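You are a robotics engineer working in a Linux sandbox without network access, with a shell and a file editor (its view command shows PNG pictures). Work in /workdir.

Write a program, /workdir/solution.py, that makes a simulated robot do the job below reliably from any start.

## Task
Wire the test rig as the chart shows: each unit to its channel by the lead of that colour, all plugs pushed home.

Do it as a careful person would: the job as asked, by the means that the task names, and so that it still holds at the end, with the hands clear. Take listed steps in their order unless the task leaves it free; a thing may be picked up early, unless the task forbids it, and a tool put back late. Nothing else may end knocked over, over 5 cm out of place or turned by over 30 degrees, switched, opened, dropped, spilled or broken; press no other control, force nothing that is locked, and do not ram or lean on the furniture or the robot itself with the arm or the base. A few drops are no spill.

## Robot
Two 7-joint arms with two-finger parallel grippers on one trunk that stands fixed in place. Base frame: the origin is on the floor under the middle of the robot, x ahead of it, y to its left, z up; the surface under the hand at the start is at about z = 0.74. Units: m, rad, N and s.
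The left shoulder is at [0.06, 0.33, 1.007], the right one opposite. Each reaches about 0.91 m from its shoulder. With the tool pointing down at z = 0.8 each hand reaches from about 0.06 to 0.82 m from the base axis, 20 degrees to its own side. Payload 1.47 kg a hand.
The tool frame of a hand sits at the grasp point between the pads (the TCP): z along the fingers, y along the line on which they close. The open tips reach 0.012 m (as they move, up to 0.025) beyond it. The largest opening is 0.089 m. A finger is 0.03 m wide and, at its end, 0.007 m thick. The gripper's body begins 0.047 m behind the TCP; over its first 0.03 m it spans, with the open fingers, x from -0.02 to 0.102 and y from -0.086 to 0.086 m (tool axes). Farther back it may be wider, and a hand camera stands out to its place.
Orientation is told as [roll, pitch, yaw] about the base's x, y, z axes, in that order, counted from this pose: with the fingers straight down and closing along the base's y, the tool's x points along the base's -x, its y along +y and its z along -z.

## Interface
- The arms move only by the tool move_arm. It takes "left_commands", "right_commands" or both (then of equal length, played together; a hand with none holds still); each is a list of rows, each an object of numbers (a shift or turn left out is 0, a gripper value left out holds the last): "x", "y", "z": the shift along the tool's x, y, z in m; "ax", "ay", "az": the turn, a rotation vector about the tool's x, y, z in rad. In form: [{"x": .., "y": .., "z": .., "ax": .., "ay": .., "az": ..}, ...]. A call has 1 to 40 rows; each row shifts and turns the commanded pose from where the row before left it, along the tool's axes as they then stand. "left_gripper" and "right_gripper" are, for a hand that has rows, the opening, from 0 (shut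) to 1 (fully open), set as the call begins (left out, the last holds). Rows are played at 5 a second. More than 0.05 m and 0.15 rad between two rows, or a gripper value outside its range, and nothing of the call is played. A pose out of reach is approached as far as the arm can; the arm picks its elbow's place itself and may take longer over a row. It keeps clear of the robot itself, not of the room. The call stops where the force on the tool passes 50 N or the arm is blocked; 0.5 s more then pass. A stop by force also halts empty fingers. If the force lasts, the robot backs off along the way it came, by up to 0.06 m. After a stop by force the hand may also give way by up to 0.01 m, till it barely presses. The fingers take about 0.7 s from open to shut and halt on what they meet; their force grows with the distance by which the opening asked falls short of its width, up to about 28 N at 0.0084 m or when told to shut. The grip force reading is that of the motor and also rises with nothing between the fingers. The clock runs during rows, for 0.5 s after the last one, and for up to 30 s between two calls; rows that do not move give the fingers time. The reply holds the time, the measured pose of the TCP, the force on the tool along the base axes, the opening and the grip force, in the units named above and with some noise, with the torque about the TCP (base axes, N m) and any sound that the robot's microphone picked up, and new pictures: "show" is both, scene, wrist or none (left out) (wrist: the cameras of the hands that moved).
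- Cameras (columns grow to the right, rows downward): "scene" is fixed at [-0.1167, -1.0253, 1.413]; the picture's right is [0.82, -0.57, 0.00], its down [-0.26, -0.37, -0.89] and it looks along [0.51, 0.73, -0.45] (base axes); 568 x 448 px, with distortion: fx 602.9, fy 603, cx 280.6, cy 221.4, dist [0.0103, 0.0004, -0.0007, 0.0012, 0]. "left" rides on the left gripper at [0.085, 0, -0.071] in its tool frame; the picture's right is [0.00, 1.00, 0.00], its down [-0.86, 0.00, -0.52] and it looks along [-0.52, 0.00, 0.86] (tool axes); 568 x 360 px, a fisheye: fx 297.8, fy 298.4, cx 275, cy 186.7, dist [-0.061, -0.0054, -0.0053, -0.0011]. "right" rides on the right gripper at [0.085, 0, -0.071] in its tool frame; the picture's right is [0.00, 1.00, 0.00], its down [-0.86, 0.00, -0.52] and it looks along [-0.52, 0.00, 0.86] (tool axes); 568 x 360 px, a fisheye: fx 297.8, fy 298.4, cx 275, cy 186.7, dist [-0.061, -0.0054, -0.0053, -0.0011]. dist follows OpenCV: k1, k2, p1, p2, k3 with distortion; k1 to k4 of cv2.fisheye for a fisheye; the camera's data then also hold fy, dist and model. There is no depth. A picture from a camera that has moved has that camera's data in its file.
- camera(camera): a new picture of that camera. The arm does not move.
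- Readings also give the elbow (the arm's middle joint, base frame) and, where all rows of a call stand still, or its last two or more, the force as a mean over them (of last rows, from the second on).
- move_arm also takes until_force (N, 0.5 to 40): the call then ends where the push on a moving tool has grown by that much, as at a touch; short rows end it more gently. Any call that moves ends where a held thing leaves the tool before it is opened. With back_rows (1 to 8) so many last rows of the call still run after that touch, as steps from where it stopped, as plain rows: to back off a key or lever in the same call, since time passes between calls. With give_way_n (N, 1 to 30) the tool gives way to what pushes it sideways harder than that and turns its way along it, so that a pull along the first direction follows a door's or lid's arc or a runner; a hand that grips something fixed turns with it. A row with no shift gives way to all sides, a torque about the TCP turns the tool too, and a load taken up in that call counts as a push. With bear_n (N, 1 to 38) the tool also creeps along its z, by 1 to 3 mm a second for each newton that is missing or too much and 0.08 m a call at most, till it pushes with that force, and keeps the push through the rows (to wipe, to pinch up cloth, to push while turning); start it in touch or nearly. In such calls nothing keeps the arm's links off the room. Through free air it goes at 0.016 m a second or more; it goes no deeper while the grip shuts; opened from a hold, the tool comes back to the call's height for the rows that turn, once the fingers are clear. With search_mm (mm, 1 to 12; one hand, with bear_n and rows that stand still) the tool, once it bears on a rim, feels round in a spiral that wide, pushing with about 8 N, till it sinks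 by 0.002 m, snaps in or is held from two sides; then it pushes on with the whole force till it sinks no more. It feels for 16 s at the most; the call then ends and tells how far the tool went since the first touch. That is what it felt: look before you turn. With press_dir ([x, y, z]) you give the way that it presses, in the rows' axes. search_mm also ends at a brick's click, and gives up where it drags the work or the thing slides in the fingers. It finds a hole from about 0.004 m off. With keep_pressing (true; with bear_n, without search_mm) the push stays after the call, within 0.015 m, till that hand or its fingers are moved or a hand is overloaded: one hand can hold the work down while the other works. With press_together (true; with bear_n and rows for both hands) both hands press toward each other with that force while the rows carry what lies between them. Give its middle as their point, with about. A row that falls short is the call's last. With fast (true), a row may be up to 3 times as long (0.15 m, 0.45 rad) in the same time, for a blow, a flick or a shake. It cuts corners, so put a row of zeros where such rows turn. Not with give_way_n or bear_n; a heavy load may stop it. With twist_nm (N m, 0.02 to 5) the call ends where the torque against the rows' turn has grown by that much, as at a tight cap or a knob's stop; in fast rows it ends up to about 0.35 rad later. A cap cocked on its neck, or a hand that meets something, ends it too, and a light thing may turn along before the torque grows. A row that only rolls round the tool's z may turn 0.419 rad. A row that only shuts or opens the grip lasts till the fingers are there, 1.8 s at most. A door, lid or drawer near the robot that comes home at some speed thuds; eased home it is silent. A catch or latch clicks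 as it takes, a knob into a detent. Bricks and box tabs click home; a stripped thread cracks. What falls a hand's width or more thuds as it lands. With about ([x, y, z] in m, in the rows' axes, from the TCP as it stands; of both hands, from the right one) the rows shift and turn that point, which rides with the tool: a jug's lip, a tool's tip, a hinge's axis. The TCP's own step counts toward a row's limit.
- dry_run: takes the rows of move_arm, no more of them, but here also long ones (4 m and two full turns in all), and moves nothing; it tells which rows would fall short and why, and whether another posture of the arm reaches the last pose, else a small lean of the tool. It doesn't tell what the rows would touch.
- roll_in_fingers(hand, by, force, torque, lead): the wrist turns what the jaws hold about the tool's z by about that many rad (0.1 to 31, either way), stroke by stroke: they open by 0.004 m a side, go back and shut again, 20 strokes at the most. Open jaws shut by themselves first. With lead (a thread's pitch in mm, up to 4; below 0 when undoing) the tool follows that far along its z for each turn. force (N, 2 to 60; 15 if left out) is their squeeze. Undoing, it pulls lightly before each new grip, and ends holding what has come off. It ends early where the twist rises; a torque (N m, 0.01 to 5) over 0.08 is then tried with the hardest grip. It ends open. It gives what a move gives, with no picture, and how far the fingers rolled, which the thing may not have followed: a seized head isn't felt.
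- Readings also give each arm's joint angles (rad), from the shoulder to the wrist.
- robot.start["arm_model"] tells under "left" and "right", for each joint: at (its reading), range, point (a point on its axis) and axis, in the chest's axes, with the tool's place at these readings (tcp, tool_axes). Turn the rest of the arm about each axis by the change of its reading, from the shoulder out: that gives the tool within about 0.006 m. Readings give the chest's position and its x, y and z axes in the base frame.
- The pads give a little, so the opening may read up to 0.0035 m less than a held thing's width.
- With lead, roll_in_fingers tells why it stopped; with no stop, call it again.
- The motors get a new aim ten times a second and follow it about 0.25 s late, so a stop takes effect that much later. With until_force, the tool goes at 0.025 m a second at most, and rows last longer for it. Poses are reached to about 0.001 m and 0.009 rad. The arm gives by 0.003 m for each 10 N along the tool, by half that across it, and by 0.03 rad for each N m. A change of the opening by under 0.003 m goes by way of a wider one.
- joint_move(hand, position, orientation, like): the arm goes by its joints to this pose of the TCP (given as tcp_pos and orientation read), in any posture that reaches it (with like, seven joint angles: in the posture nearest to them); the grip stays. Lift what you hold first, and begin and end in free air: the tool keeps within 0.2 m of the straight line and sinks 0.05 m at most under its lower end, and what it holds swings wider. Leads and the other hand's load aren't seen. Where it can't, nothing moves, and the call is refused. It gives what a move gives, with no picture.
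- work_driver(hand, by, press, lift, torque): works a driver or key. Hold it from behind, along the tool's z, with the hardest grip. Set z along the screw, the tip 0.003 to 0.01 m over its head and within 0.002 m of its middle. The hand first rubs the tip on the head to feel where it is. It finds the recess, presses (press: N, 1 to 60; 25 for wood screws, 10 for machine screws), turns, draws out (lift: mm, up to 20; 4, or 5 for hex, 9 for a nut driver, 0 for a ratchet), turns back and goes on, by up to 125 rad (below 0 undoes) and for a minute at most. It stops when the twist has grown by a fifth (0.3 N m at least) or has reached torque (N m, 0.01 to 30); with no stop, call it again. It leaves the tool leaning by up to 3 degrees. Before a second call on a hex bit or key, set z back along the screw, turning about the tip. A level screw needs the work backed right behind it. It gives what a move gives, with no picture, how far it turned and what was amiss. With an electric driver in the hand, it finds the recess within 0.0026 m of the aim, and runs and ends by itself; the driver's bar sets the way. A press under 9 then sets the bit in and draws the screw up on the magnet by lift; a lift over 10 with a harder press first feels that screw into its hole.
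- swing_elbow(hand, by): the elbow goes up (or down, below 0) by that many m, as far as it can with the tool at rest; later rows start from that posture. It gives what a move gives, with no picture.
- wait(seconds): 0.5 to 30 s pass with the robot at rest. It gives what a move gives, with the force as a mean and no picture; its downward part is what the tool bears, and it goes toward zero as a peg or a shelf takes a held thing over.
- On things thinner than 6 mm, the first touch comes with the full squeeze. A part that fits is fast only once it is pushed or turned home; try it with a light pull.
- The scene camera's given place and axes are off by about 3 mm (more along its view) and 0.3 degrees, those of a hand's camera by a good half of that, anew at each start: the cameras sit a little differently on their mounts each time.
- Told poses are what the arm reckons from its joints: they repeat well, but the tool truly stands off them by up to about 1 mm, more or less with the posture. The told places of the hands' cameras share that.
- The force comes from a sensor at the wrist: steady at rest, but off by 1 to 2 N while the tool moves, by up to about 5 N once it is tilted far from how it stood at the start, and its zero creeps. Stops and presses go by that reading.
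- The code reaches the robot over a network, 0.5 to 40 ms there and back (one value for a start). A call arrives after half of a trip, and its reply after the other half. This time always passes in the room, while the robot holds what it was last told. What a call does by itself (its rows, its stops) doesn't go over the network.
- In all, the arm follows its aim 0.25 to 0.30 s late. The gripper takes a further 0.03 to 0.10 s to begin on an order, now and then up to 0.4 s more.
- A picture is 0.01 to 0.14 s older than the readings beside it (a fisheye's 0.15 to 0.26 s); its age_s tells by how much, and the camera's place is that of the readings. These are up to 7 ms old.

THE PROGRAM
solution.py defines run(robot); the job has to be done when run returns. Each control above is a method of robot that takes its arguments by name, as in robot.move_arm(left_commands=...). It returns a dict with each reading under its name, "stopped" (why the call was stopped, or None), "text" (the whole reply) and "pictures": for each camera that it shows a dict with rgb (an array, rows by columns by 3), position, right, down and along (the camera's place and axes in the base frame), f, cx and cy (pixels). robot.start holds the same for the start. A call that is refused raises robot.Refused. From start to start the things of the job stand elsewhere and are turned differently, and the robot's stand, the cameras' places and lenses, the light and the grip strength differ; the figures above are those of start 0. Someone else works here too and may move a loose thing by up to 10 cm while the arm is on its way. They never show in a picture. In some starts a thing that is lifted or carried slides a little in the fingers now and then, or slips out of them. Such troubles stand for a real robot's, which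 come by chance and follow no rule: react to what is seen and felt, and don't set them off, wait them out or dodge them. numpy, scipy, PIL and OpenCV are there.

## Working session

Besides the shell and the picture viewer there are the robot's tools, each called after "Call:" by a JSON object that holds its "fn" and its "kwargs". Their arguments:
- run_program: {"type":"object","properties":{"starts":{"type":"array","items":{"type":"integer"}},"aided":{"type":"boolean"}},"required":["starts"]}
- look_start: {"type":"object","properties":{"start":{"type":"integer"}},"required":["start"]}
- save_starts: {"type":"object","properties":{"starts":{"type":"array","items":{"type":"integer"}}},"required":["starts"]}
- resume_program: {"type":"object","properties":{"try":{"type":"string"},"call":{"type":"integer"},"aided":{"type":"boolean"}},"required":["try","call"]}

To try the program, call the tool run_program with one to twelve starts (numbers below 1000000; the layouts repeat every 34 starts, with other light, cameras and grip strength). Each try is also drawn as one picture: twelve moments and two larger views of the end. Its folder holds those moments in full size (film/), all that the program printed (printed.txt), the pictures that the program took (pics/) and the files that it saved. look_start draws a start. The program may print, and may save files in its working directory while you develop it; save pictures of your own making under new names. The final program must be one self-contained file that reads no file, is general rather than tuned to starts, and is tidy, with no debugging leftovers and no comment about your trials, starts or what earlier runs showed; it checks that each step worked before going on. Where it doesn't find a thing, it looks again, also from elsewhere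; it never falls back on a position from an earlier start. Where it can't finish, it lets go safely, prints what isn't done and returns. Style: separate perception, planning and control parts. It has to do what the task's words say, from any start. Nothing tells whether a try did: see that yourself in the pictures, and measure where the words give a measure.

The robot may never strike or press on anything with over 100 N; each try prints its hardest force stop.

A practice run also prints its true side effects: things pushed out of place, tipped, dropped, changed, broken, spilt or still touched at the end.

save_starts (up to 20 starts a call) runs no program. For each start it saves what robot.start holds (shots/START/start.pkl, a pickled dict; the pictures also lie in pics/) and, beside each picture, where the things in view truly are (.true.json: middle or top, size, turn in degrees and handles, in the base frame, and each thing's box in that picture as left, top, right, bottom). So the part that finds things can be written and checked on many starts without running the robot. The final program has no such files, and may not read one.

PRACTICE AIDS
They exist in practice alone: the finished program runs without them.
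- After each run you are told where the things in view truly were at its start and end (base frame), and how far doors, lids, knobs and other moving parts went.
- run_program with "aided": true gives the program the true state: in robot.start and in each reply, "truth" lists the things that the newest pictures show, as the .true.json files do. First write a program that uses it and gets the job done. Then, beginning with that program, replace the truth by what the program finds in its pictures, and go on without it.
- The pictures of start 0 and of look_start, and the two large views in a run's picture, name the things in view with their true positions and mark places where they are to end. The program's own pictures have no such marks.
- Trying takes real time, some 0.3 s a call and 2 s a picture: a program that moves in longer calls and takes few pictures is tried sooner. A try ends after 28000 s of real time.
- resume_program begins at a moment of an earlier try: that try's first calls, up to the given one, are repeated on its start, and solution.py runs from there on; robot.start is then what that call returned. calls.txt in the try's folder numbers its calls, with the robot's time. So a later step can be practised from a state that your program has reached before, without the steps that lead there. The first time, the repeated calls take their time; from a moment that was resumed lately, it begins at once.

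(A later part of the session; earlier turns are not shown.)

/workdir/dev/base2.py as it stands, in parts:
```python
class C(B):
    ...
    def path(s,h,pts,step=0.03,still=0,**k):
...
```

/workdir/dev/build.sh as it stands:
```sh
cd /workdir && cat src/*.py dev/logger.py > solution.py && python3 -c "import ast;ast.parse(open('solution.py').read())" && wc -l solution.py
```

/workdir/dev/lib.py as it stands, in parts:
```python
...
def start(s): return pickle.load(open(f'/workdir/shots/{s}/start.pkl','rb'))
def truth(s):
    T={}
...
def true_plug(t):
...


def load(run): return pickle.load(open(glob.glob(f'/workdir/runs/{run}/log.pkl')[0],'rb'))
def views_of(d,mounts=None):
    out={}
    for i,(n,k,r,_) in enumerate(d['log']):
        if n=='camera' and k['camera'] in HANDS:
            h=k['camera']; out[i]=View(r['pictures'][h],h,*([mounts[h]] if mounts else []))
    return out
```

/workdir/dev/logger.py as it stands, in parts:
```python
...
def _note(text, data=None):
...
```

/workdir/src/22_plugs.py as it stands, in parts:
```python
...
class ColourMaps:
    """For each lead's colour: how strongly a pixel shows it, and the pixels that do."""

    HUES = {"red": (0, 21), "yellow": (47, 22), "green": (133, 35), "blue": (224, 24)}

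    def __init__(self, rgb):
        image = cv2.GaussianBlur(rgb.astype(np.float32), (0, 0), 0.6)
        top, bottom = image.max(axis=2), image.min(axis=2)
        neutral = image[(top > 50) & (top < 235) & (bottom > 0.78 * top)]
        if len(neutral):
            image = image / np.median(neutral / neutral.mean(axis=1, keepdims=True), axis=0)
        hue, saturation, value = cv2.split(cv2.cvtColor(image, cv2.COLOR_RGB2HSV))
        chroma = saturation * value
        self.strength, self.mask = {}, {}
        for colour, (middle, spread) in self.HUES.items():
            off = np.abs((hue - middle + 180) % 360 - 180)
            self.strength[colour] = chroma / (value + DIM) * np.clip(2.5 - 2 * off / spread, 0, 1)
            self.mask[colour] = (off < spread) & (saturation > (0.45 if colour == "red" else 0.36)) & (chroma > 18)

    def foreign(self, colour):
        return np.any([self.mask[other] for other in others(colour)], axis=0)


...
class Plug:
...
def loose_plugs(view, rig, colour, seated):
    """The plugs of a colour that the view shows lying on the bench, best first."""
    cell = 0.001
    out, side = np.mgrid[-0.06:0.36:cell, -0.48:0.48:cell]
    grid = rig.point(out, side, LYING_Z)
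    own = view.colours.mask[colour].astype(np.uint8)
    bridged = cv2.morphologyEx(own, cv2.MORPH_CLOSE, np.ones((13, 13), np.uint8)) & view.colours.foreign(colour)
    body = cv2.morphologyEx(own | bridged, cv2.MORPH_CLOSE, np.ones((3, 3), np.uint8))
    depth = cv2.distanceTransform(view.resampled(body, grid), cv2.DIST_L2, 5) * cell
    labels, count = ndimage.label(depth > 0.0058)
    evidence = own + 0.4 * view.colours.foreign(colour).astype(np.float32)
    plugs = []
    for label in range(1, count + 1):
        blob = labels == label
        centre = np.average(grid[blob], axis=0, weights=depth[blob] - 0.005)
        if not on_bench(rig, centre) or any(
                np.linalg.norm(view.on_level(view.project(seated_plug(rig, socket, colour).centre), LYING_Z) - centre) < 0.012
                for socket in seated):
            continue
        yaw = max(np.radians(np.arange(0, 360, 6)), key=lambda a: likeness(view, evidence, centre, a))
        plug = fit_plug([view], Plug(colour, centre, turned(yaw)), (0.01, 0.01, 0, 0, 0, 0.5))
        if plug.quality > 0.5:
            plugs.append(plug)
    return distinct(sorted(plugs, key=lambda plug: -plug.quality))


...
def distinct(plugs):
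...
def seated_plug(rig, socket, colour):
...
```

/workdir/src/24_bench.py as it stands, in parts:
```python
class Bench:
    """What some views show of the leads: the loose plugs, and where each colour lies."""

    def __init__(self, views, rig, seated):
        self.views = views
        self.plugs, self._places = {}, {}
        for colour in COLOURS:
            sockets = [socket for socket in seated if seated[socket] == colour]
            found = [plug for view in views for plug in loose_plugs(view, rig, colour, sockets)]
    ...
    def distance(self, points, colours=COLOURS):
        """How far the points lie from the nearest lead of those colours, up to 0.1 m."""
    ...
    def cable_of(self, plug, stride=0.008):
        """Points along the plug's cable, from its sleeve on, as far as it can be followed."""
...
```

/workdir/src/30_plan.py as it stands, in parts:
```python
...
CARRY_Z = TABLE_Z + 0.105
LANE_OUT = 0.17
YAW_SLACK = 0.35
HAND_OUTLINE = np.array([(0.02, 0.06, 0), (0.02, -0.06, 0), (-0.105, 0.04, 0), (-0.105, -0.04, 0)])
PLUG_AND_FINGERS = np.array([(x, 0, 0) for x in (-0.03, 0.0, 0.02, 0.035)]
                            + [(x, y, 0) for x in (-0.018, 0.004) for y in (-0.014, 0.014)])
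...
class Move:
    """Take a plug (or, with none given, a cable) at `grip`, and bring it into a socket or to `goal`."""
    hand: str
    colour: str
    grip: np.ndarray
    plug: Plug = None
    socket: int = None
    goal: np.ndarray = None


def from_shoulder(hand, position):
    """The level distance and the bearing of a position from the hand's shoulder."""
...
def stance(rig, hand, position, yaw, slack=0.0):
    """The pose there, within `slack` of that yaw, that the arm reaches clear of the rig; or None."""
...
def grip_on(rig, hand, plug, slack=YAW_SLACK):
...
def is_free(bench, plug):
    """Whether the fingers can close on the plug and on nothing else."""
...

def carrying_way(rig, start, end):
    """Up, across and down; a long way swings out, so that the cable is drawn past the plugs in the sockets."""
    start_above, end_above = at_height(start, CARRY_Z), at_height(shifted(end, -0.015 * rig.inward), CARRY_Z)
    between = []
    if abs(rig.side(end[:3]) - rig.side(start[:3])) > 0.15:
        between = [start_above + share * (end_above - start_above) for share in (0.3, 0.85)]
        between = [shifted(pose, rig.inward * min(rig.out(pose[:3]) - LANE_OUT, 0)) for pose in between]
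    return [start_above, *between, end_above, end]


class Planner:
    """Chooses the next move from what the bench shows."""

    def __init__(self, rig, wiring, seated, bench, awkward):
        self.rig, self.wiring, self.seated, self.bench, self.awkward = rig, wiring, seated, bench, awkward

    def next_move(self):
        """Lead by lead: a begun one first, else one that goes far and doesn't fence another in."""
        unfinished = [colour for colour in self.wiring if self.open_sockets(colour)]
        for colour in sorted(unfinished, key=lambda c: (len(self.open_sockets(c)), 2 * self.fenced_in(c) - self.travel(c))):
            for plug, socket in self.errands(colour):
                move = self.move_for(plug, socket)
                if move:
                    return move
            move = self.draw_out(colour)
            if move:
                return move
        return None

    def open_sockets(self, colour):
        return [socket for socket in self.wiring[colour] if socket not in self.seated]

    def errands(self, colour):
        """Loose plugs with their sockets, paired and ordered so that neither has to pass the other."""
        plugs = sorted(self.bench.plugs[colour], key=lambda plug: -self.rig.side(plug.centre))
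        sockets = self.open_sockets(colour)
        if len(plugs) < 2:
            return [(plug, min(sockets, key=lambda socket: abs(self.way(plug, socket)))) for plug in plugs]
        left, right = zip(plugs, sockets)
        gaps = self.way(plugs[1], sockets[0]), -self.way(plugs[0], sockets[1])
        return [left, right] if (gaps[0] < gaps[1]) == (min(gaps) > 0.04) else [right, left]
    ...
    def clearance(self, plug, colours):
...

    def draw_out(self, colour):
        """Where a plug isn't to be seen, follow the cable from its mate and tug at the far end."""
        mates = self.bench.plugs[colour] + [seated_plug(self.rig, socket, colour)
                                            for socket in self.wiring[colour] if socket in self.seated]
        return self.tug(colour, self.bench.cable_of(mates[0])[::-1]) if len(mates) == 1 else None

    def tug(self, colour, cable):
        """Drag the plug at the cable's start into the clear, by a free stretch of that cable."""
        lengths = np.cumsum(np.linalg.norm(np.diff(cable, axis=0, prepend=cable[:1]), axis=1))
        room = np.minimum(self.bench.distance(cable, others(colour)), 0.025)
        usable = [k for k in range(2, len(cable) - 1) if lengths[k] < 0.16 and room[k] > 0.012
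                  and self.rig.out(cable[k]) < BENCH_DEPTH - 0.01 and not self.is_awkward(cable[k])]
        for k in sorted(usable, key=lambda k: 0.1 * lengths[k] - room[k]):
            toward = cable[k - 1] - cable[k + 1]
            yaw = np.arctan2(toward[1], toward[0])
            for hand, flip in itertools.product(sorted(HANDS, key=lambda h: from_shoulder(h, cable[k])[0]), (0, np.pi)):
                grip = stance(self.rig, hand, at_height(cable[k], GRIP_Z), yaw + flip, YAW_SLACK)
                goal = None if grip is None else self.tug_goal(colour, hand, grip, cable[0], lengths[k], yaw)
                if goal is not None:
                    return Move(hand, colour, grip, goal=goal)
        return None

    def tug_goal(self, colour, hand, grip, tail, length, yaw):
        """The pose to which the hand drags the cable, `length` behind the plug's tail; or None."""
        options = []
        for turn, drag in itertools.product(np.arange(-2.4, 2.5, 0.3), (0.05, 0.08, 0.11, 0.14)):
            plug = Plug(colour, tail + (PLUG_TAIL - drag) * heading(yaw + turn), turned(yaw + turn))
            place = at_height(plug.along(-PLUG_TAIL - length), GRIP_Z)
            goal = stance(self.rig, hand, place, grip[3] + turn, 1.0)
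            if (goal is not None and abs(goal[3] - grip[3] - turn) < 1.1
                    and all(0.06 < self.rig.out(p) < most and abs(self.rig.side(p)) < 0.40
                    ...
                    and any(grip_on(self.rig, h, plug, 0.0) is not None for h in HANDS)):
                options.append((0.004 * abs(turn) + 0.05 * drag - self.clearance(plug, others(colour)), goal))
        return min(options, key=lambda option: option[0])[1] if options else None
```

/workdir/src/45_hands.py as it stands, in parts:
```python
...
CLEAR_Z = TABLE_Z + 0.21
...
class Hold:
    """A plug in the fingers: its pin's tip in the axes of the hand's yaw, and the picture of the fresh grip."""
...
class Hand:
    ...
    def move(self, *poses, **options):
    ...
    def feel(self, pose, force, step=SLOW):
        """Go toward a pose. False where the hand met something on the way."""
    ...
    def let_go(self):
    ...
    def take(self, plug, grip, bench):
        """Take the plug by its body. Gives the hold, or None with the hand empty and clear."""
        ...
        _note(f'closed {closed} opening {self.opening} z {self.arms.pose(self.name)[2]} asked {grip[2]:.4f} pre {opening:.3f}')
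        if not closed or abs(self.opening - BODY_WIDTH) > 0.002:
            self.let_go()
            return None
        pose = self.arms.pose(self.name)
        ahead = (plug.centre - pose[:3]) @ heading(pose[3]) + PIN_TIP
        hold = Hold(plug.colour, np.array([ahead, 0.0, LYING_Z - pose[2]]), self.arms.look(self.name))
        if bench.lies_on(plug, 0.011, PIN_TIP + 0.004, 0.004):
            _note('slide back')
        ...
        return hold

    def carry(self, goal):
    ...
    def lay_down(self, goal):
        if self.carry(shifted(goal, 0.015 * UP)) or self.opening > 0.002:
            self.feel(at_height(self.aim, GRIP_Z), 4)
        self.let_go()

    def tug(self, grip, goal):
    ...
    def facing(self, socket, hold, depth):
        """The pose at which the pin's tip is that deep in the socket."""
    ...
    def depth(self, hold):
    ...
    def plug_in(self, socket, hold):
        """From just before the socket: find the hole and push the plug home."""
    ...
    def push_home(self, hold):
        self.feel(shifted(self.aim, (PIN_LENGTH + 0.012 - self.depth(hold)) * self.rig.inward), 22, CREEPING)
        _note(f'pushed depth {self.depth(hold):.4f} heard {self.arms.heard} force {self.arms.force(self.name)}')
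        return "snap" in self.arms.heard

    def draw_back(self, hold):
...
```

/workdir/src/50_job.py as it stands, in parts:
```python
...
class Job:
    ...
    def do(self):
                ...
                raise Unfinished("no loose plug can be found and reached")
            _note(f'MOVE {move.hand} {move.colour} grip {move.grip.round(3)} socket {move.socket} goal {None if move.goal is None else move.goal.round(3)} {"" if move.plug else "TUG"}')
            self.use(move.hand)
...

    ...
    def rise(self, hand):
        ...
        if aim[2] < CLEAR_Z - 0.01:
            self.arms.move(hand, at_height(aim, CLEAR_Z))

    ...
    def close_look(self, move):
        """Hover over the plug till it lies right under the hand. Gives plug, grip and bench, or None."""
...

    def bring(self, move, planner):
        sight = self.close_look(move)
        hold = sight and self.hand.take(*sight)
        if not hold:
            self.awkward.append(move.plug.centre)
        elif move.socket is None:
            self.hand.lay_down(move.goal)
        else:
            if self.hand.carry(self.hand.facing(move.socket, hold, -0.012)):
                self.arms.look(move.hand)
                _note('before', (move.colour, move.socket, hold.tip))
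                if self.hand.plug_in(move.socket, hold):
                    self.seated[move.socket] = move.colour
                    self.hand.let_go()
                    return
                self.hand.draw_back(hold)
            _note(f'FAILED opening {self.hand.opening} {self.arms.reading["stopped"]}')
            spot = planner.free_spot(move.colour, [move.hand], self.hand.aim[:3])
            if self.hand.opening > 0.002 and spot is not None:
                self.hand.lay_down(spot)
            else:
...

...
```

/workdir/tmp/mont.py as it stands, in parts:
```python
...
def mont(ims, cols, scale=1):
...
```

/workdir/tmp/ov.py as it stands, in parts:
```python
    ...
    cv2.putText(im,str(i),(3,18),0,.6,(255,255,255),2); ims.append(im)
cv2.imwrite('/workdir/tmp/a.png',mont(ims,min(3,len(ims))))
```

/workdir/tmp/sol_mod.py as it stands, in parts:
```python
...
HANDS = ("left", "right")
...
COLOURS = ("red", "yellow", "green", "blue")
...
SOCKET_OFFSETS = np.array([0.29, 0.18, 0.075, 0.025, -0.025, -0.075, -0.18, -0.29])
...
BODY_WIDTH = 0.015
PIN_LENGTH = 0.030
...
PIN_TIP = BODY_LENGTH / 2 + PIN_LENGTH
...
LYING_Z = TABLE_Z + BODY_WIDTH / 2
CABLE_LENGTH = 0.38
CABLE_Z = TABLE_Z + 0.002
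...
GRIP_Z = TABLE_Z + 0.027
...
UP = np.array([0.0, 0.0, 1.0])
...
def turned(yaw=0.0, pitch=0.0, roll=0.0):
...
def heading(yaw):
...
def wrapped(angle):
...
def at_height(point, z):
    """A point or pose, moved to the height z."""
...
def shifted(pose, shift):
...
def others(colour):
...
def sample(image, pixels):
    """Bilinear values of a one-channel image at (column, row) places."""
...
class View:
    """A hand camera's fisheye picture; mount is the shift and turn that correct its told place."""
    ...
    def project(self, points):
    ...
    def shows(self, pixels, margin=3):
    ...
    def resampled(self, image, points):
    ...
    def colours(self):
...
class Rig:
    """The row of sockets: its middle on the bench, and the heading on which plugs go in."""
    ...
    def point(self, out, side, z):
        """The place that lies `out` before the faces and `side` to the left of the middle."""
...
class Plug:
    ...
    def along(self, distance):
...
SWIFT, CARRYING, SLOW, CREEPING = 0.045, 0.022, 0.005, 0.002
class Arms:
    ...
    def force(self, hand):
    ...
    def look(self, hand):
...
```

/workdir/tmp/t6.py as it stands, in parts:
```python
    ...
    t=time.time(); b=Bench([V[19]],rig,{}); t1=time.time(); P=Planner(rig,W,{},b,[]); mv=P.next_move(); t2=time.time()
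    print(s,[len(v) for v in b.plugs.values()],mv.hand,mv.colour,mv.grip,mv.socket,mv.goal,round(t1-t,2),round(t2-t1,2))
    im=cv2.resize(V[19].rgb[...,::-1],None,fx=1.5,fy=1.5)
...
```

View /workdir/tmp/b.png

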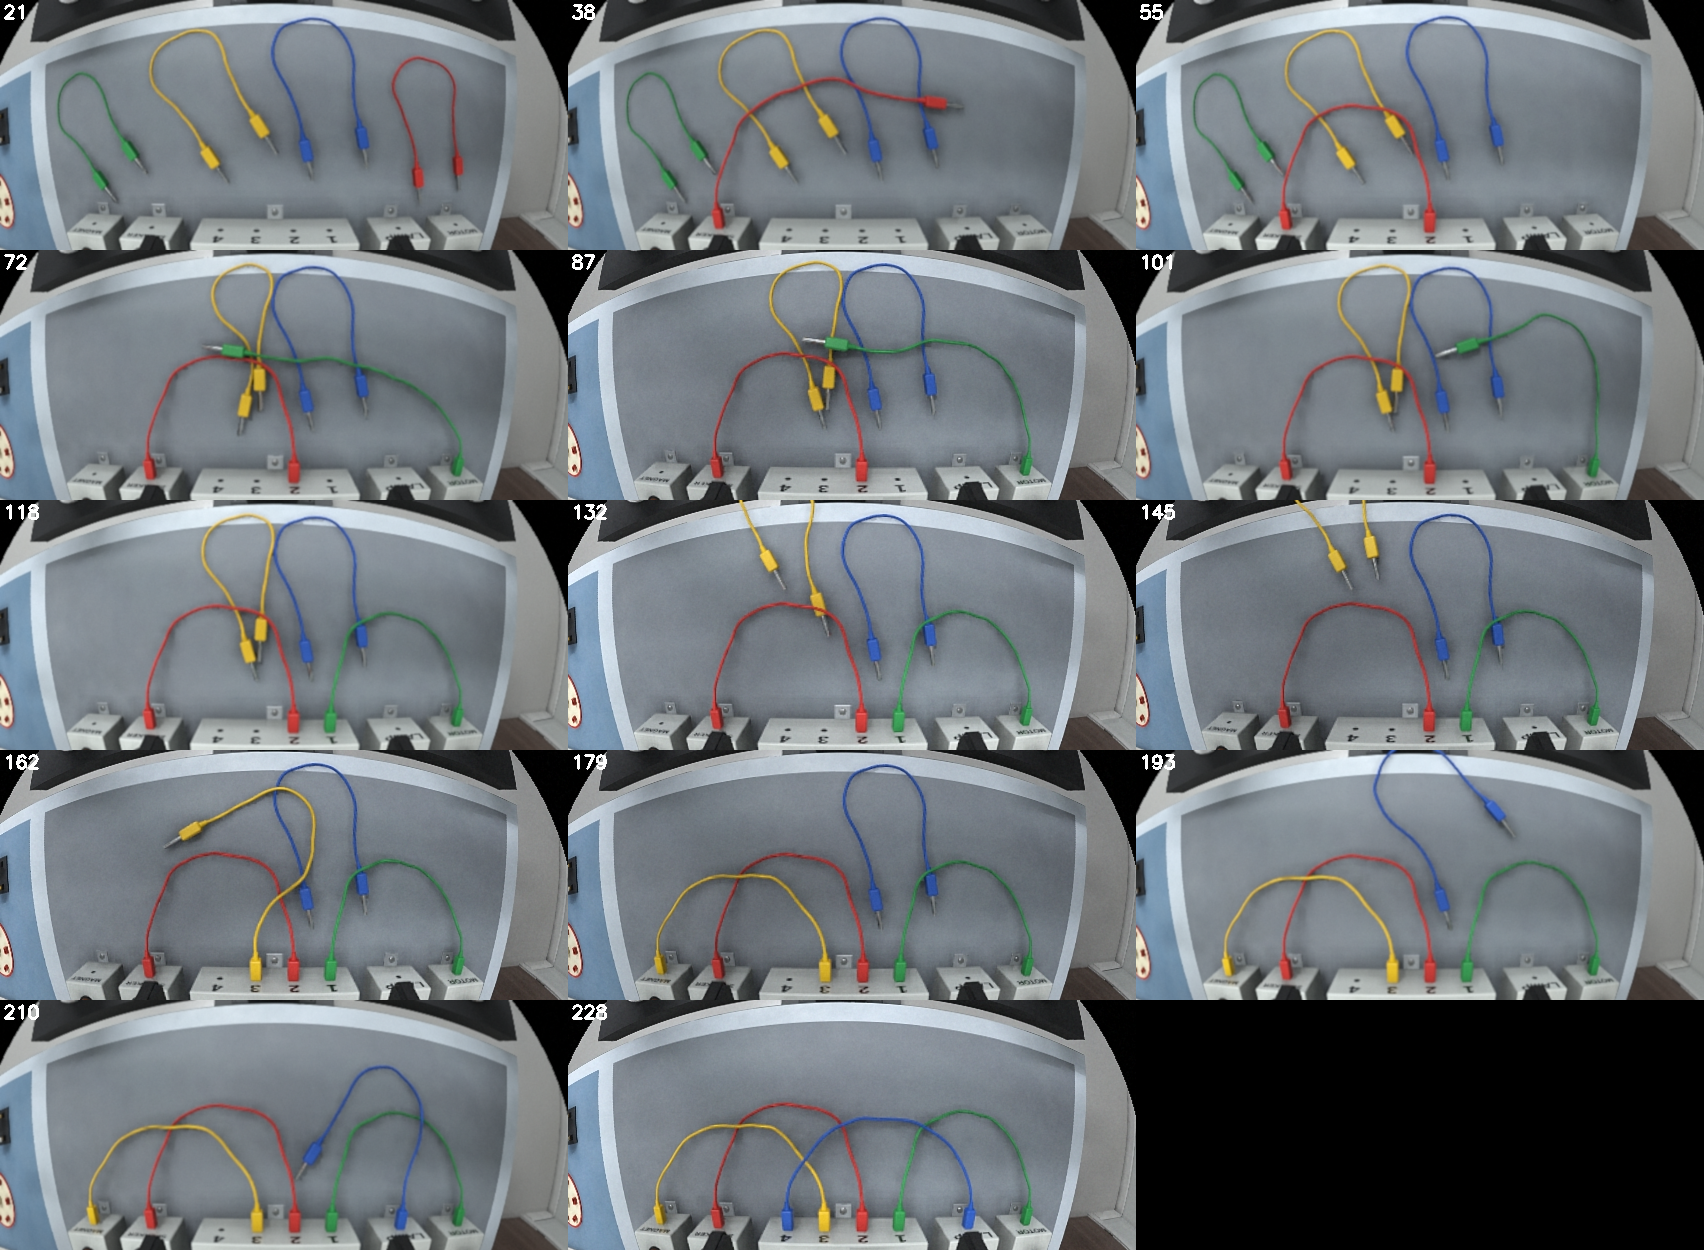

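```bash
cd /workdir && cat > tmp/inhand.py <<'E'
import sys; sys.path.insert(0,'/workdir/dev')
from lib import *
def held(d,i,colour):
    n,k,r,_=d['log'][i]; h=k['camera']; rd=d['log'][i-1][2]
    p=np.array(rd[h+'_tcp_pos']); ro,pi,ya=rd[h+'_orientation']; A=turned(ya,pi,ro)
    T=r['truth']; T=T['things'] if isinstance(T,dict) else T
    P=[true_plug(t) for t in T if t['name']==colour+' plug']
    if not P: return None
    q=min(P,key=lambda q:np.linalg.norm(q.centre-p))
    if np.linalg.norm(q.centre-p)>0.05: return None
    return q,(q.along(PIN_TIP)-p)@A,np.degrees(np.arcsin((q.axes[:,0]@A)[2]))
if __name__=='__main__':
  np.set_printoptions(precision=1)
  for run in sys.argv[1:]:
    d=load(run); print(run); o,y,m=[x for n,t,x in d['notes'] if t=='rig'][0]; rig=Rig(o[0],o[1],y)
    for n,t,x in d['notes']:
        if t=='before':
            c,s,tip=x; j=max(i for i in range(n) if d['log'][i][0]=='camera')
            a,b=held(d,j,c),held(d,n,c)
            if a and b: print(n,c,s,'grasp err',(a[1]-tip)*1e3,round(a[2]),'before err',(b[1]-tip)*1e3,round(b[2]))
            else: print(n,c,s,a is None,b is None)
E
python3 tmp/inhand.py 010_start1 010_start4 010_start6 010_start21; python3 - <<'E'
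import sys; sys.path.insert(0,'/workdir/dev')
from lib import *
R=pickle.load(open('/workdir/tmp/rigs.pkl','rb'))
print(type(R), R[0])
E
```

```text
010_start1
29 red 6 grasp err [ 0.1 -0.2  0.6] 0 before err [-0.5 -0.3  0.8] 1
46 red 3 grasp err [0.7 0.1 0.5] 0 before err [ 0.1  0.5 -0.9] -1
63 green 0 grasp err [0.7 0.6 0.4] 0 before err [ 1.2 -0.2 -0.7] 0
81 green 2 grasp err [ 2.1 -0.5 -0.3] -3 before err [ 0.4 -0.6  0.2] -3
99 blue 1 grasp err [-0.1  0.4  0.5] 0 before err [-0.1 -0.3 -0.3] 0
119 blue 1 grasp err [-8.3 -0.  21.1] 14 before err [-8.3  0.4 21.5] 14
139 blue 1 grasp err [ 0.3 -0.1  0.6] 0 before err [0.7 0.3 0.3] 0
170 blue 5 grasp err [0.8 0.3 0.6] 0 before err [ 0.9 -0.9  0.9] 0
207 yellow 4 grasp err [ 0.6 -0.1  0.3] 0 before err [-0.  -0.4  1. ] 0
225 yellow 7 grasp err [ 0.5 -0.4  1.7] 2 before err [-0.3 -0.8  2.4] 2
010_start4
29 red 6 grasp err [ 0.2 -0.3  0.6] 0 before err [-0.5 -0.4  0.9] 0
46 red 3 grasp err [-0.2 -0.5 -0.3] -1 before err [-1.   0.5 -0.7] -1
63 green 0 grasp err [-0.6 -0.4  0.4] 0 before err [-0.2 -0.3 -0.2] 0
109 green 2 grasp err [ 1.2  0.2 -0. ] -1 before err [ 0.8 -0.3 -0. ] -1
153 yellow 4 grasp err [-0.7  0.2  0.7] 0 before err [-0.  -0.3 -0. ] 0
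170 yellow 7 grasp err [-0.7 -0.8  0.6] 0 before err [-0.7  1.   0.2] 0
201 blue 1 grasp err [-0.2 -0.2  0.4] 0 before err [ 0.6 -0.4 -0.7] 0
219 blue 5 grasp err [-0.6 -0.   0.5] 0 before err [-0.7  0.3  0.2] 0
010_start6
29 red 6 grasp err [ 0.8 -1.1  0.6] 0 before err [ 0.7 -1.   0.1] 0
47 red 3 grasp err [-0.9  0.4  0.6] 0 before err [-0.3  0.   0.5] 0
64 green 0 grasp err [ 0.2 -0.2 -0.1] -1 before err [-0.3  0.2 -0.3] -1
82 green 2 grasp err [ 0.2 -0.4  0.7] 0 before err [ 0.2 -1.2  0.4] 0
113 blue 1 grasp err [-0.2  0.5  0.5] 0 before err [ 0.2 -0.4  0.2] 0
132 blue 5 grasp err [ 0.9 -0.9  0.3] 0 before err [-0.1 -0.7  0.5] 0
010_start21
29 red 6 grasp err [-0.5  1.2  0.4] 0 before err [-0.1 -0.1  2.1] 4
49 green 0 grasp err [-1.  -0.7  0.5] 0 before err [-0.2 -0.7 -0.4] 0
82 green 2 grasp err [ 0.  -1.3 -1.3] -5 before err [-1.  -1.5 -1.5] -4
100 yellow 4 grasp err [-0.2 -0.5 -0.5] 0 before err [-0.2  0.2  0.1] 0
117 red 3 grasp err [-0.2  1.   0.4] 0 before err [-0.2 -0.4  0.3] 0
135 red 6 grasp err [-2. -1. -0.] -1 before err [-1.4 -0.8  1. ] -1
152 yellow 7 grasp err [-3.4  0.1  0.4] 0 before err [-3.1 -0.5  0.6] 0
183 blue 1 grasp err [-0.4 -1.9  0.4] 0 before err [-1.7 -1.2  0.3] 2
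203 blue 1 grasp err [-5.7 -0.1 14.1] 11 before err [-5.3  0.2 13.1] 10
224 blue 5 grasp err [ 0.3 -1.5  0.5] 0 before err [-0.4 -0.6  0.6] 0
241 blue 1 grasp err [-2.4 -1.   0.5] 0 before err [-3.  -1.4  0.7] 0
<class 'dict'> ((np.float64(0.6064408162608587), np.float64(-0.090481983357163), np.float64(0.0015927193377617624)), {'left': array([-0.    ,  0.0014, -0.0023,  0.0011, -0.0003, -0.0007]), 'right': array([ 0.    , -0.0005, -0.0011, -0.0004, -0.0011,  0.0004])})
```

```bash
cd /workdir; sed -n '4,22p' runs/010_start21/notes.txt | cut -c1-170 | grep -v bench; python3 tmp/calls.py 010_start21 30 35; python3 - <<'E'
import sys; sys.path.insert(0,'/workdir/dev')
from lib import *
R=pickle.load(open('/workdir/tmp/rigs.pkl','rb'))
ims=[]
for s in range(34):
    rig=Rig(*R[s][0]); st=start(s)
    out,side=np.mgrid[0.0:0.37:0.0024,0.44:-0.44:-0.0024]; g=rig.point(out,side,CABLE_Z)
    best=np.zeros(g.shape,np.uint8); bd=np.full(g.shape[:2],9.)
    for h in HANDS:
        v=View(st['pictures'][h],h,R[s][1][h]); im=v.resampled(v.rgb,g); dist=np.linalg.norm(g-v.position,axis=-1)+9*~v.shows(v.project(g))+3*(im.max(-1)<35)
        im=np.clip(im*(120/np.median(im[dist<1])),0,255).astype(np.uint8)
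        best[dist<bd]=im[dist<bd]; bd=np.minimum(bd,dist)
    im=best[...,::-1].copy(); cv2.putText(im,str(s),(3,16),0,.55,(255,255,255),2); ims.append(im)
cv2.imwrite('/workdir/tmp/a.png',mont(ims,5))
E
```

```text
21 MOVE left red grip [0.416 0.271 0.767 0.489 0.    0.   ] socket 6 goal None 
23 hover q 0.97 room 0.073 free True
26 closed True opening 0.015 z 0.7698 asked 0.7705 pre 0.033
29 before
32 pushed depth 0.0218 heard  force [ 2.  -2.7 -3.1]
33 FAILED opening 0.0153 None
41 MOVE left green grip [ 0.521 -0.115  0.767 -0.153  0.     0.   ] socket 0 goal None 
43 hover q 0.97 room 0.036 free True
46 closed True opening 0.0153 z 0.7666 asked 0.7670 pre 0.033
49 before
52 pushed depth 0.0303 heard snap force [ 0.4 -0.3 -1.6]
58 MOVE right green grip [ 0.449  0.055  0.767 -1.705  0.     0.   ] socket None goal [0.36  0.291 0.767 0.    0.    0.   ] 
61 hover q 1.00 room 0.037 free True
64 closed True opening 0.0153 z 0.7724 asked 0.7705 pre 0.033
73 MOVE left green grip [ 0.38   0.306  0.767 -0.577  0.     0.   ] socket 2 goal None 
30 33.0 move_ left bring/plug_in [0.5523, -0.0692, 0.8025] [0.1, 0.3, -0.1] 0.015  
31 34.9 move_ left plug_in/feel [0.5634, -0.0695, 0.8008] [-2.4, -1.4, -3.1] 0.015  
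32 38.0 move_ left push_home/feel [0.5785, -0.0695, 0.8018] [2.0, -2.7, -3.1] 0.015 stopped in row 13 (left hand): the force on the tool changed by as much as was asked; the commanded pose now lies on the row's line, as far along as t 
33 40.2 move_ left bring/draw_back [0.5403, -0.0691, 0.8015] [-0.3, -0.1, 0.1] 0.0153  
34 42.7 move_ left lay_down/carry [0.5002, -0.0685, 0.782] [0.0, 0.1, 0.0] 0.0153  
35 44.2 move_ left lay_down/feel [0.5, -0.0686, 0.7712] [0.0, 0.1, 0.7] 0.0153 stopped in row 4 (left hand): the force on the tool changed by as much as was asked; the commanded pose now lies on the row's line, as far along as th 
```

View /workdir/tmp/a.png

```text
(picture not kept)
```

```bash
cd /workdir && python3 - <<'E'
p='/workdir/src/30_plan.py'
s=open(p).read()
a=s.index('def carrying_way'); b=s.index('    def draw_out')
new='''def carrying_way(rig, start, end):
    """Up, across and down; a long way follows the lane, so that the other plug trails past the wired loops."""
    start_above, end_above = at_height(start, CARRY_Z), at_height(shifted(end, -0.01 * rig.inward), CARRY_Z)
    between = []
    if abs(rig.side(end[:3]) - rig.side(start[:3])) > FAR:
        between = [start_above + share * (end_above - start_above) for share in (0.2, 0.95)]
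        between = [shifted(pose, rig.inward * min(rig.out(pose[:3]) - LANE_OUT, 0)) for pose in between]
    return [start_above, *between, end_above, end]


class Planner:
    """Chooses the next move from what the bench shows.

    The leads are laid one over the other, never over a loose plug: such a plug is first put
    aside into the lane, the strip of the bench that lies before the loops of the wired leads.
    """

    def __init__(self, rig, wiring, seated, bench, awkward):
        self.rig, self.wiring, self.seated, self.bench, self.awkward = rig, wiring, seated, bench, awkward
        unfinished = [colour for colour in wiring if self.open_sockets(colour)]
        self.order = min(itertools.permutations(unfinished), key=self.trouble)

    def next_move(self):
        return next((move for colour in self.order for move in self.moves_toward(colour) if move), None)

    def moves_toward(self, colour):
        """The moves that bring a lead on, best first; None stands for one that can't be made."""
        in_way = [plug for other in others(colour) for plug in self.bench.plugs[other] if self.covers(colour, plug)]
        for plug in sorted(in_way, key=lambda plug: -abs(self.rig.side(plug.centre))):
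            yield self.put_aside(plug)
        for plug, socket in self.errands(colour):
            yield self.bring(plug, socket)
        yield self.draw_out(colour)

    def open_sockets(self, colour):
        return [socket for socket in self.wiring[colour] if socket not in self.seated]

    def ends(self, colour):
        """The lead's plugs whose places are known, loose or in their sockets."""
        return self.bench.plugs[colour] + [seated_plug(self.rig, socket, colour)
                                           for socket in self.wiring[colour] if socket in self.seated]

    def way(self, plug, socket):
        return SOCKET_OFFSETS[socket] - self.rig.side(plug.centre)

    def errands(self, colour):
        """Loose plugs with their sockets, paired and ordered so that neither has to pass the other."""
        plugs = sorted(self.bench.plugs[colour], key=lambda plug: -self.rig.side(plug.centre))
        sockets = self.open_sockets(colour)
        if len(plugs) < 2:
            return [(plug, min(sockets, key=lambda socket: abs(self.way(plug, socket)))) for plug in plugs]
        left, right = zip(plugs, sockets)
        gaps = self.way(plugs[1], sockets[0]), -self.way(plugs[0], sockets[1])
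        return [left, right] if (gaps[0] < gaps[1]) == (min(gaps) > 0.05) else [right, left]

    def covers(self, colour, plug):
        """Whether the wired lead's loop would lie around, on or close to the plug."""
        left, right = SOCKET_OFFSETS[list(self.wiring[colour])]
        across = (self.rig.side(plug.centre) - (left + right) / 2) / ((left - right) / 2 + 0.04)
        return across ** 4 + (self.rig.out(plug.centre) / (LOOP_OUT + 0.03)) ** 4 < 1

    def trails_over(self, colour, plug):
        """Whether the lead has to be drawn a long way, and past the plug."""
        return any(abs(self.way(own, socket)) > FAR and -0.15 < self.way(plug, socket) / self.way(own, socket) < 1
                   for own, socket in self.errands(colour))

    def hindrance(self, plug, colours):
        return sum(self.covers(colour, plug) + 2 * self.trails_over(colour, plug) for colour in colours)

    def trouble(self, order):
        return ([len(self.open_sockets(colour)) for colour in order],
                sum(self.hindrance(plug, order[:k]) for k, colour in enumerate(order) for plug in self.bench.plugs[colour]),
                [sum(abs(self.way(*errand)) for errand in self.errands(colour)) for colour in order])

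    def earlier(self, colour):
        return self.order[:self.order.index(colour)]

    def grips(self, plug, *places):
        """{hand: pose} for the hands that can take the plug; first the one that best reaches it and the places."""
        if not is_free(self.bench, plug) or self.is_awkward(plug.centre):
            return {}
        grips = [(hand, grip) for hand in HANDS if (grip := grip_on(self.rig, hand, plug)) is not None]
        return dict(sorted(grips, key=lambda item: abs(wrapped(item[1][3] - plug.yaw)) + max(
            abs(from_shoulder(item[0], place)[0] - 0.4) for place in (plug.centre, *places))))

    def put_aside(self, plug):
        grips = self.grips(plug)
        side = self.rig.side(plug.centre)
        for hand, grip in grips.items():
            goal = self.free_spot(plug, [hand], side + 0.05 * np.sign(side))
            if goal is not None:
                return Move(hand, grip, plug, goal=goal)
        return None if grips else self.tug(plug.colour, self.bench.cable_of(plug))

    def bring(self, plug, socket):
        """Plug it in; or, where no hand reaches both, lay it down for the other hand."""
        before_socket = self.rig.sockets[socket] - 0.023 * self.rig.inward
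        takers = [hand for hand in HANDS if stance(self.rig, hand, before_socket, self.rig.yaw) is not None]
        grips = self.grips(plug, before_socket)
        for hand in sorted(grips, key=lambda hand: hand not in takers) if takers else ():
            if hand in takers:
                return Move(hand, grips[hand], plug, socket)
            goal = self.free_spot(plug, HANDS, SOCKET_OFFSETS[socket] - np.clip(self.way(plug, socket), -0.15, 0.15))
            if goal is not None:
                return Move(hand, grips[hand], plug, goal=goal)
        return None if grips else self.tug(plug.colour, self.bench.cable_of(plug))

    def is_awkward(self, place):
        return any(np.linalg.norm((place - other)[:2]) < 0.01 for other in self.awkward)

    def tethered(self, colour, point, length):
        """Whether so much cable would be too short between the point and the lead's plug in its socket."""
        return any(np.linalg.norm(point - (self.rig.sockets[socket] - 0.07 * self.rig.inward)) > length - 0.06
                   for socket in self.wiring[colour] if socket in self.seated)

    def drawback(self, spot, own=()):
        """What speaks against a plug lying so: little room to other leads and to `own` points, or being in the way."""
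        outline = spot.centre + PLUG_AND_FINGERS @ spot.axes.T
        room = min([0.025, *self.bench.distance(outline, others(spot.colour)),
                    *np.linalg.norm(outline[:, None, :2] - np.reshape(own, (-1, 3))[:, :2], axis=2).min(axis=0)])
        return 0.003 * self.hindrance(spot, self.earlier(spot.colour)) - room

    def free_spot(self, plug, hands, side):
        """The first hand's pose for laying a plug down about that far to the left, for each of the hands to take."""
        mates = [end for end in self.ends(plug.colour) if end is not plug]
        own = np.array([point for mate in mates
                        for point in (mate.centre, mate.along(PIN_TIP), *self.bench.cable_of(mate)[:20])])
        near = self.rig.point(LANE_OUT, side, LYING_Z)
        spots = [Plug(plug.colour, self.rig.point(out, side, LYING_Z), turned(self.rig.yaw))
                 for out in np.arange(0.09, 0.245, 0.015) for side in np.arange(-0.37, 0.375, 0.01)]
        spots = [spot for spot in spots if not any(self.covers(colour, spot) for colour in self.earlier(plug.colour))
                 and not self.tethered(plug.colour, spot.along(-0.05), CABLE_LENGTH)]

        def cost(spot):
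            passes = sum((spot.centre - mate.centre) @ self.rig.leftward * ((plug.centre - mate.centre) @ self.rig.leftward) < 0
                         for mate in mates)
            return 0.04 * np.linalg.norm(spot.centre - near) + self.drawback(spot, own) + 0.01 * passes

        for spot in sorted(spots, key=cost):
            poses = [grip_on(self.rig, hand, spot, 0.0) for hand in hands]
            if all(pose is not None for pose in poses):
                return poses[0]
        return None

'''
s=s[:a]+new+s[b:]
s=s.replace("goal = self.free_spot(plug, HANDS, SOCKET_OFFSETS[socket] - np.clip(self.way(plug, socket), -0.15, 0.15))","goal = self.free_spot(plug, [hand] + takers, SOCKET_OFFSETS[socket] - self.way(plug, socket) / 3)")
s=s.replace('''        mates = self.bench.plugs[colour] + [seated_plug(self.rig, socket, colour)
                                            for socket in self.wiring[colour] if socket in self.seated]
        return self.tug(colour, self.bench.cable_of(mates[0])[::-1]) if len(mates) == 1 else None''','''        ends = self.ends(colour)
        return self.tug(colour, self.bench.cable_of(ends[0])[::-1]) if len(ends) == 1 else None''')
s=s.replace("Move(hand, colour, grip, goal=goal)","Move(hand, grip, goal=goal)")
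s=s.replace("    colour: str\n    grip: np.ndarray","    grip: np.ndarray")
s=s.replace("0.05 * drag - self.clearance(plug, others(colour))","0.05 * drag + self.drawback(plug)")
s=s.replace("LANE_OUT = 0.17","LOOP_OUT = 0.165\nLANE_OUT = 0.21\nFAR = 0.25")
s=s.replace("for x in (-0.03, 0.0, 0.02, 0.035)]","for x in (-0.06, -0.03, 0.0, 0.03)]")
open(p,'w').write(s)

p='/workdir/src/22_plugs.py'
s=open(p).read()
s=s.replace('''        self.strength, self.mask = {}, {}''','''        self.strength, self.mask, self.trace = {}, {}, {}''')
s=s.replace(''' & (chroma > 18)
''',''' & (chroma > 18)
            self.trace[colour] = ndimage.binary_propagation(
                self.mask[colour], np.ones((3, 3)), (off < spread) & (saturation > 0.22) & (chroma > 14))
''')
s=s.replace('"""For each lead\'s colour: how strongly a pixel shows it, and the pixels that do."""','"""For each lead\'s colour: how strongly a pixel shows it, the pixels that do, and those with a trace of it."""')
open(p,'w').write(s)

p='/workdir/src/24_bench.py'
s=open(p).read()
s=s.replace("view.colours.mask[colour]","view.colours.trace[colour]")
s=s.replace('''class Bench:''','''def snared(view, pose, colour):
    """Whether another lead runs between the fingers of the hand at that pose."""
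    gap = np.array([(x, y, -0.012) for x in np.arange(-0.015, 0.02, 0.001) for y in np.arange(-0.007, 0.0071, 0.001)])
    return sample(view.colours.foreign(colour).astype(np.float32), view.project(pose[:3] + gap @ turned(pose[3]).T)).mean() > 0.03


class Bench:''')
open(p,'w').write(s)

p='/workdir/src/45_hands.py'
s=open(p).read()
s=s.replace('''        if not closed or abs(self.opening - BODY_WIDTH) > 0.002:
            self.let_go()
            return None
        pose = self.arms.pose(self.name)
        ahead = (plug.centre - pose[:3]) @ heading(pose[3]) + PIN_TIP
        hold = Hold(plug.colour, np.array([ahead, 0.0, LYING_Z - pose[2]]), self.arms.look(self.name))
''','''        pose, view = self.arms.pose(self.name), self.arms.look(self.name)
        if not closed or abs(self.opening - BODY_WIDTH) > 0.002 or snared(view, pose, plug.colour):
            _note(f'BAD GRIP snared {snared(view, pose, plug.colour)}')
            self.let_go()
            return None
        ahead = (plug.centre - pose[:3]) @ heading(pose[3]) + PIN_TIP
        hold = Hold(plug.colour, np.array([ahead, 0.0, LYING_Z + 0.0003 - pose[2]]), view)
''')
s=s.replace('''        if self.carry(shifted(goal, 0.015 * UP)) or self.opening > 0.002:
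            self.feel(at_height(self.aim, GRIP_Z), 4)
        self.let_go()
''','''        if not self.carry(shifted(goal, 0.015 * UP)):
            _note(f'CARRY FAILED opening {self.opening} {self.arms.reading["stopped"]}')
        self.set_down()

    def set_down(self):
        """Lower what the fingers still hold to the bench, right here, and let go."""
        if self.opening > 0.002:
            self.move(at_height(self.aim, GRIP_Z + 0.015), step=CARRYING)
            self.feel(at_height(self.aim, GRIP_Z), 4)
        self.let_go()
''')
s=s.replace('''        self.feel(shifted(self.aim, (PIN_LENGTH + 0.012 - self.depth(hold)) * self.rig.inward), 22, CREEPING)
        _note(f'pushed depth {self.depth(hold):.4f} heard {self.arms.heard} force {self.arms.force(self.name)}')
        return "snap" in self.arms.heard
''','''        """Push till the plug snaps in; where it binds, push again and give way to the sides."""
        for options in ({"until_force": 22}, {"until_force": 28, "give_way_n": 1.5}):
            beyond = shifted(self.aim, (PIN_LENGTH + 0.012 - self.depth(hold)) * self.rig.inward)
            self.move(beyond, step=CREEPING, free=False, **options)
            _note(f'pushed depth {self.depth(hold):.4f} heard {self.arms.heard} force {self.arms.force(self.name)}')
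            if "snap" in self.arms.heard:
                return True
        return False
''')
open(p,'w').write(s)

p='/workdir/src/50_job.py'
s=open(p).read()
a=s.index('    def bring(self'); b=s.index('    def tug(self')
s=s[:a]+'''    def bring(self, move, planner):
        sight = self.close_look(move)
        hold = sight and self.hand.take(*sight)
        if not hold:
            self.awkward.append(move.plug.centre)
        elif move.socket is None:
            self.hand.lay_down(move.goal)
        elif not self.hand.carry(self.hand.facing(move.socket, hold, -0.012)):
            _note(f'CARRY FAILED opening {self.hand.opening} {self.arms.reading["stopped"]}')
            self.hand.set_down()
        elif (self.arms.look(move.hand), _note('before', (move.plug.colour, move.socket, hold.tip))) and self.hand.plug_in(move.socket, hold):
            self.seated[move.socket] = move.plug.colour
            self.hand.let_go()
        else:
            _note(f'INSERT FAILED opening {self.hand.opening}')
            self.hand.draw_back(hold)
            spot = planner.free_spot(move.plug, [move.hand], SOCKET_OFFSETS[move.socket])
            self.hand.set_down() if spot is None else self.hand.lay_down(spot)

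'''+s[b:]
s=s.replace('''_note(f'MOVE {move.hand} {move.colour} grip {move.grip.round(3)} socket {move.socket} goal {None if move.goal is None else move.goal.round(3)} {"" if move.plug else "TUG"}')''',
'''_note(f'MOVE {"".join(c[0] for c in planner.order)} {move.hand} {move.plug.colour if move.plug else "TUG"} {_at(self.rig, move.grip)} -> {move.socket if move.goal is None else _at(self.rig, move.goal)}')''')
s=s.replace("self.arms.move(hand, at_height(aim, CLEAR_Z))","self.arms.move(hand, at_height(aim, CLEAR_Z), step=CARRYING)")
open(p,'w').write(s)
open('/workdir/dev/logger.py','a').write('''def _at(rig, p):
    return f'({rig.out(p[:3]):.2f},{rig.side(p[:3]):.2f},{p[3]:.1f})'
''')
E
sed -i 's/mv.colour/"".join(c[0] for c in P.order),mv.plug and mv.plug.colour/' tmp/t6.py; python3 tmp/t6.py
cat > tmp/t7.py <<'E'
import sys,time; sys.path.insert(0,'/workdir/dev')
from lib import *
W={'red': (3, 6), 'yellow': (4, 7), 'green': (0, 2), 'blue': (1, 5)}
R=pickle.load(open('/workdir/tmp/rigs.pkl','rb'))
class B: pass
o=[]
for s in range(34):
    rig=Rig(*R[s][0]); b=B(); T=[true_plug(t) for t in truth(s) if t['name'].endswith('plug')]
    b.plugs={c:distinct([p for p in T if p.colour==c]) for c in COLOURS}
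    P=Planner(rig,W,{},b,[]); o.append(f"{s}:{''.join(c[0] for c in P.order)}{P.trouble(P.order)[1]}")
print(*o)
E
python3 tmp/t7.py; sh dev/build.sh
```

```text
1 [2, 2, 2, 2] left byrg red [ 0.4415  0.2374  0.767  -0.3886  0.      0.    ] None [0.3395 0.2803 0.767  0.0021 0.     0.    ] 0.34 0.09
4 [2, 2, 2, 2] right ybrg green [ 0.4383 -0.273   0.767   0.5664  0.      0.    ] None [ 0.3054 -0.3305  0.767   0.0016  0.      0.    ] 0.3 0.1
6 [2, 2, 2, 2] right ybrg green [ 0.3603 -0.2495  0.767  -0.6343  0.      0.    ] None [ 0.29   -0.3496  0.767   0.0014  0.      0.    ] 0.3 0.09
21 [2, 2, 2, 2] right ybrg green [ 0.5101 -0.1946  0.767  -0.1699  0.      0.    ] None [ 0.3908 -0.2492  0.767   0.0014  0.      0.    ] 0.29 0.09
24 [2, 2, 2, 2] right ybrg green [ 0.3968 -0.1988  0.767  -0.1053  0.      0.    ] None [ 0.2893 -0.2504  0.767   0.0006  0.      0.    ] 0.29 0.09
31 [2, 2, 2, 2] right ybrg green [ 0.3697 -0.3715  0.767  -0.2788  0.      0.    ] None [ 0.2898 -0.4196  0.767   0.0003  0.      0.    ] 0.29 0.09
0:ybrg5 1:byrg6 2:ybrg9 3:ybrg5 4:ybrg6 5:ybrg2 6:ybrg3 7:ybrg6 8:ybrg4 9:ybrg9 10:ybrg4 11:ybrg6 12:ybrg3 13:ybrg7 14:ybrg6 15:ybrg6 16:ybrg5 17:ybrg5 18:ybrg6 19:ybrg6 20:ybrg6 21:ybrg4 22:ybrg3 23:ybrg6 24:ybrg5 25:ybrg5 26:ybrg5 27:ybrg5 28:ybrg5 29:byrg7 30:ybrg5 31:ybrg5 32:ybrg5 33:byrg5
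1257 solution.py
```

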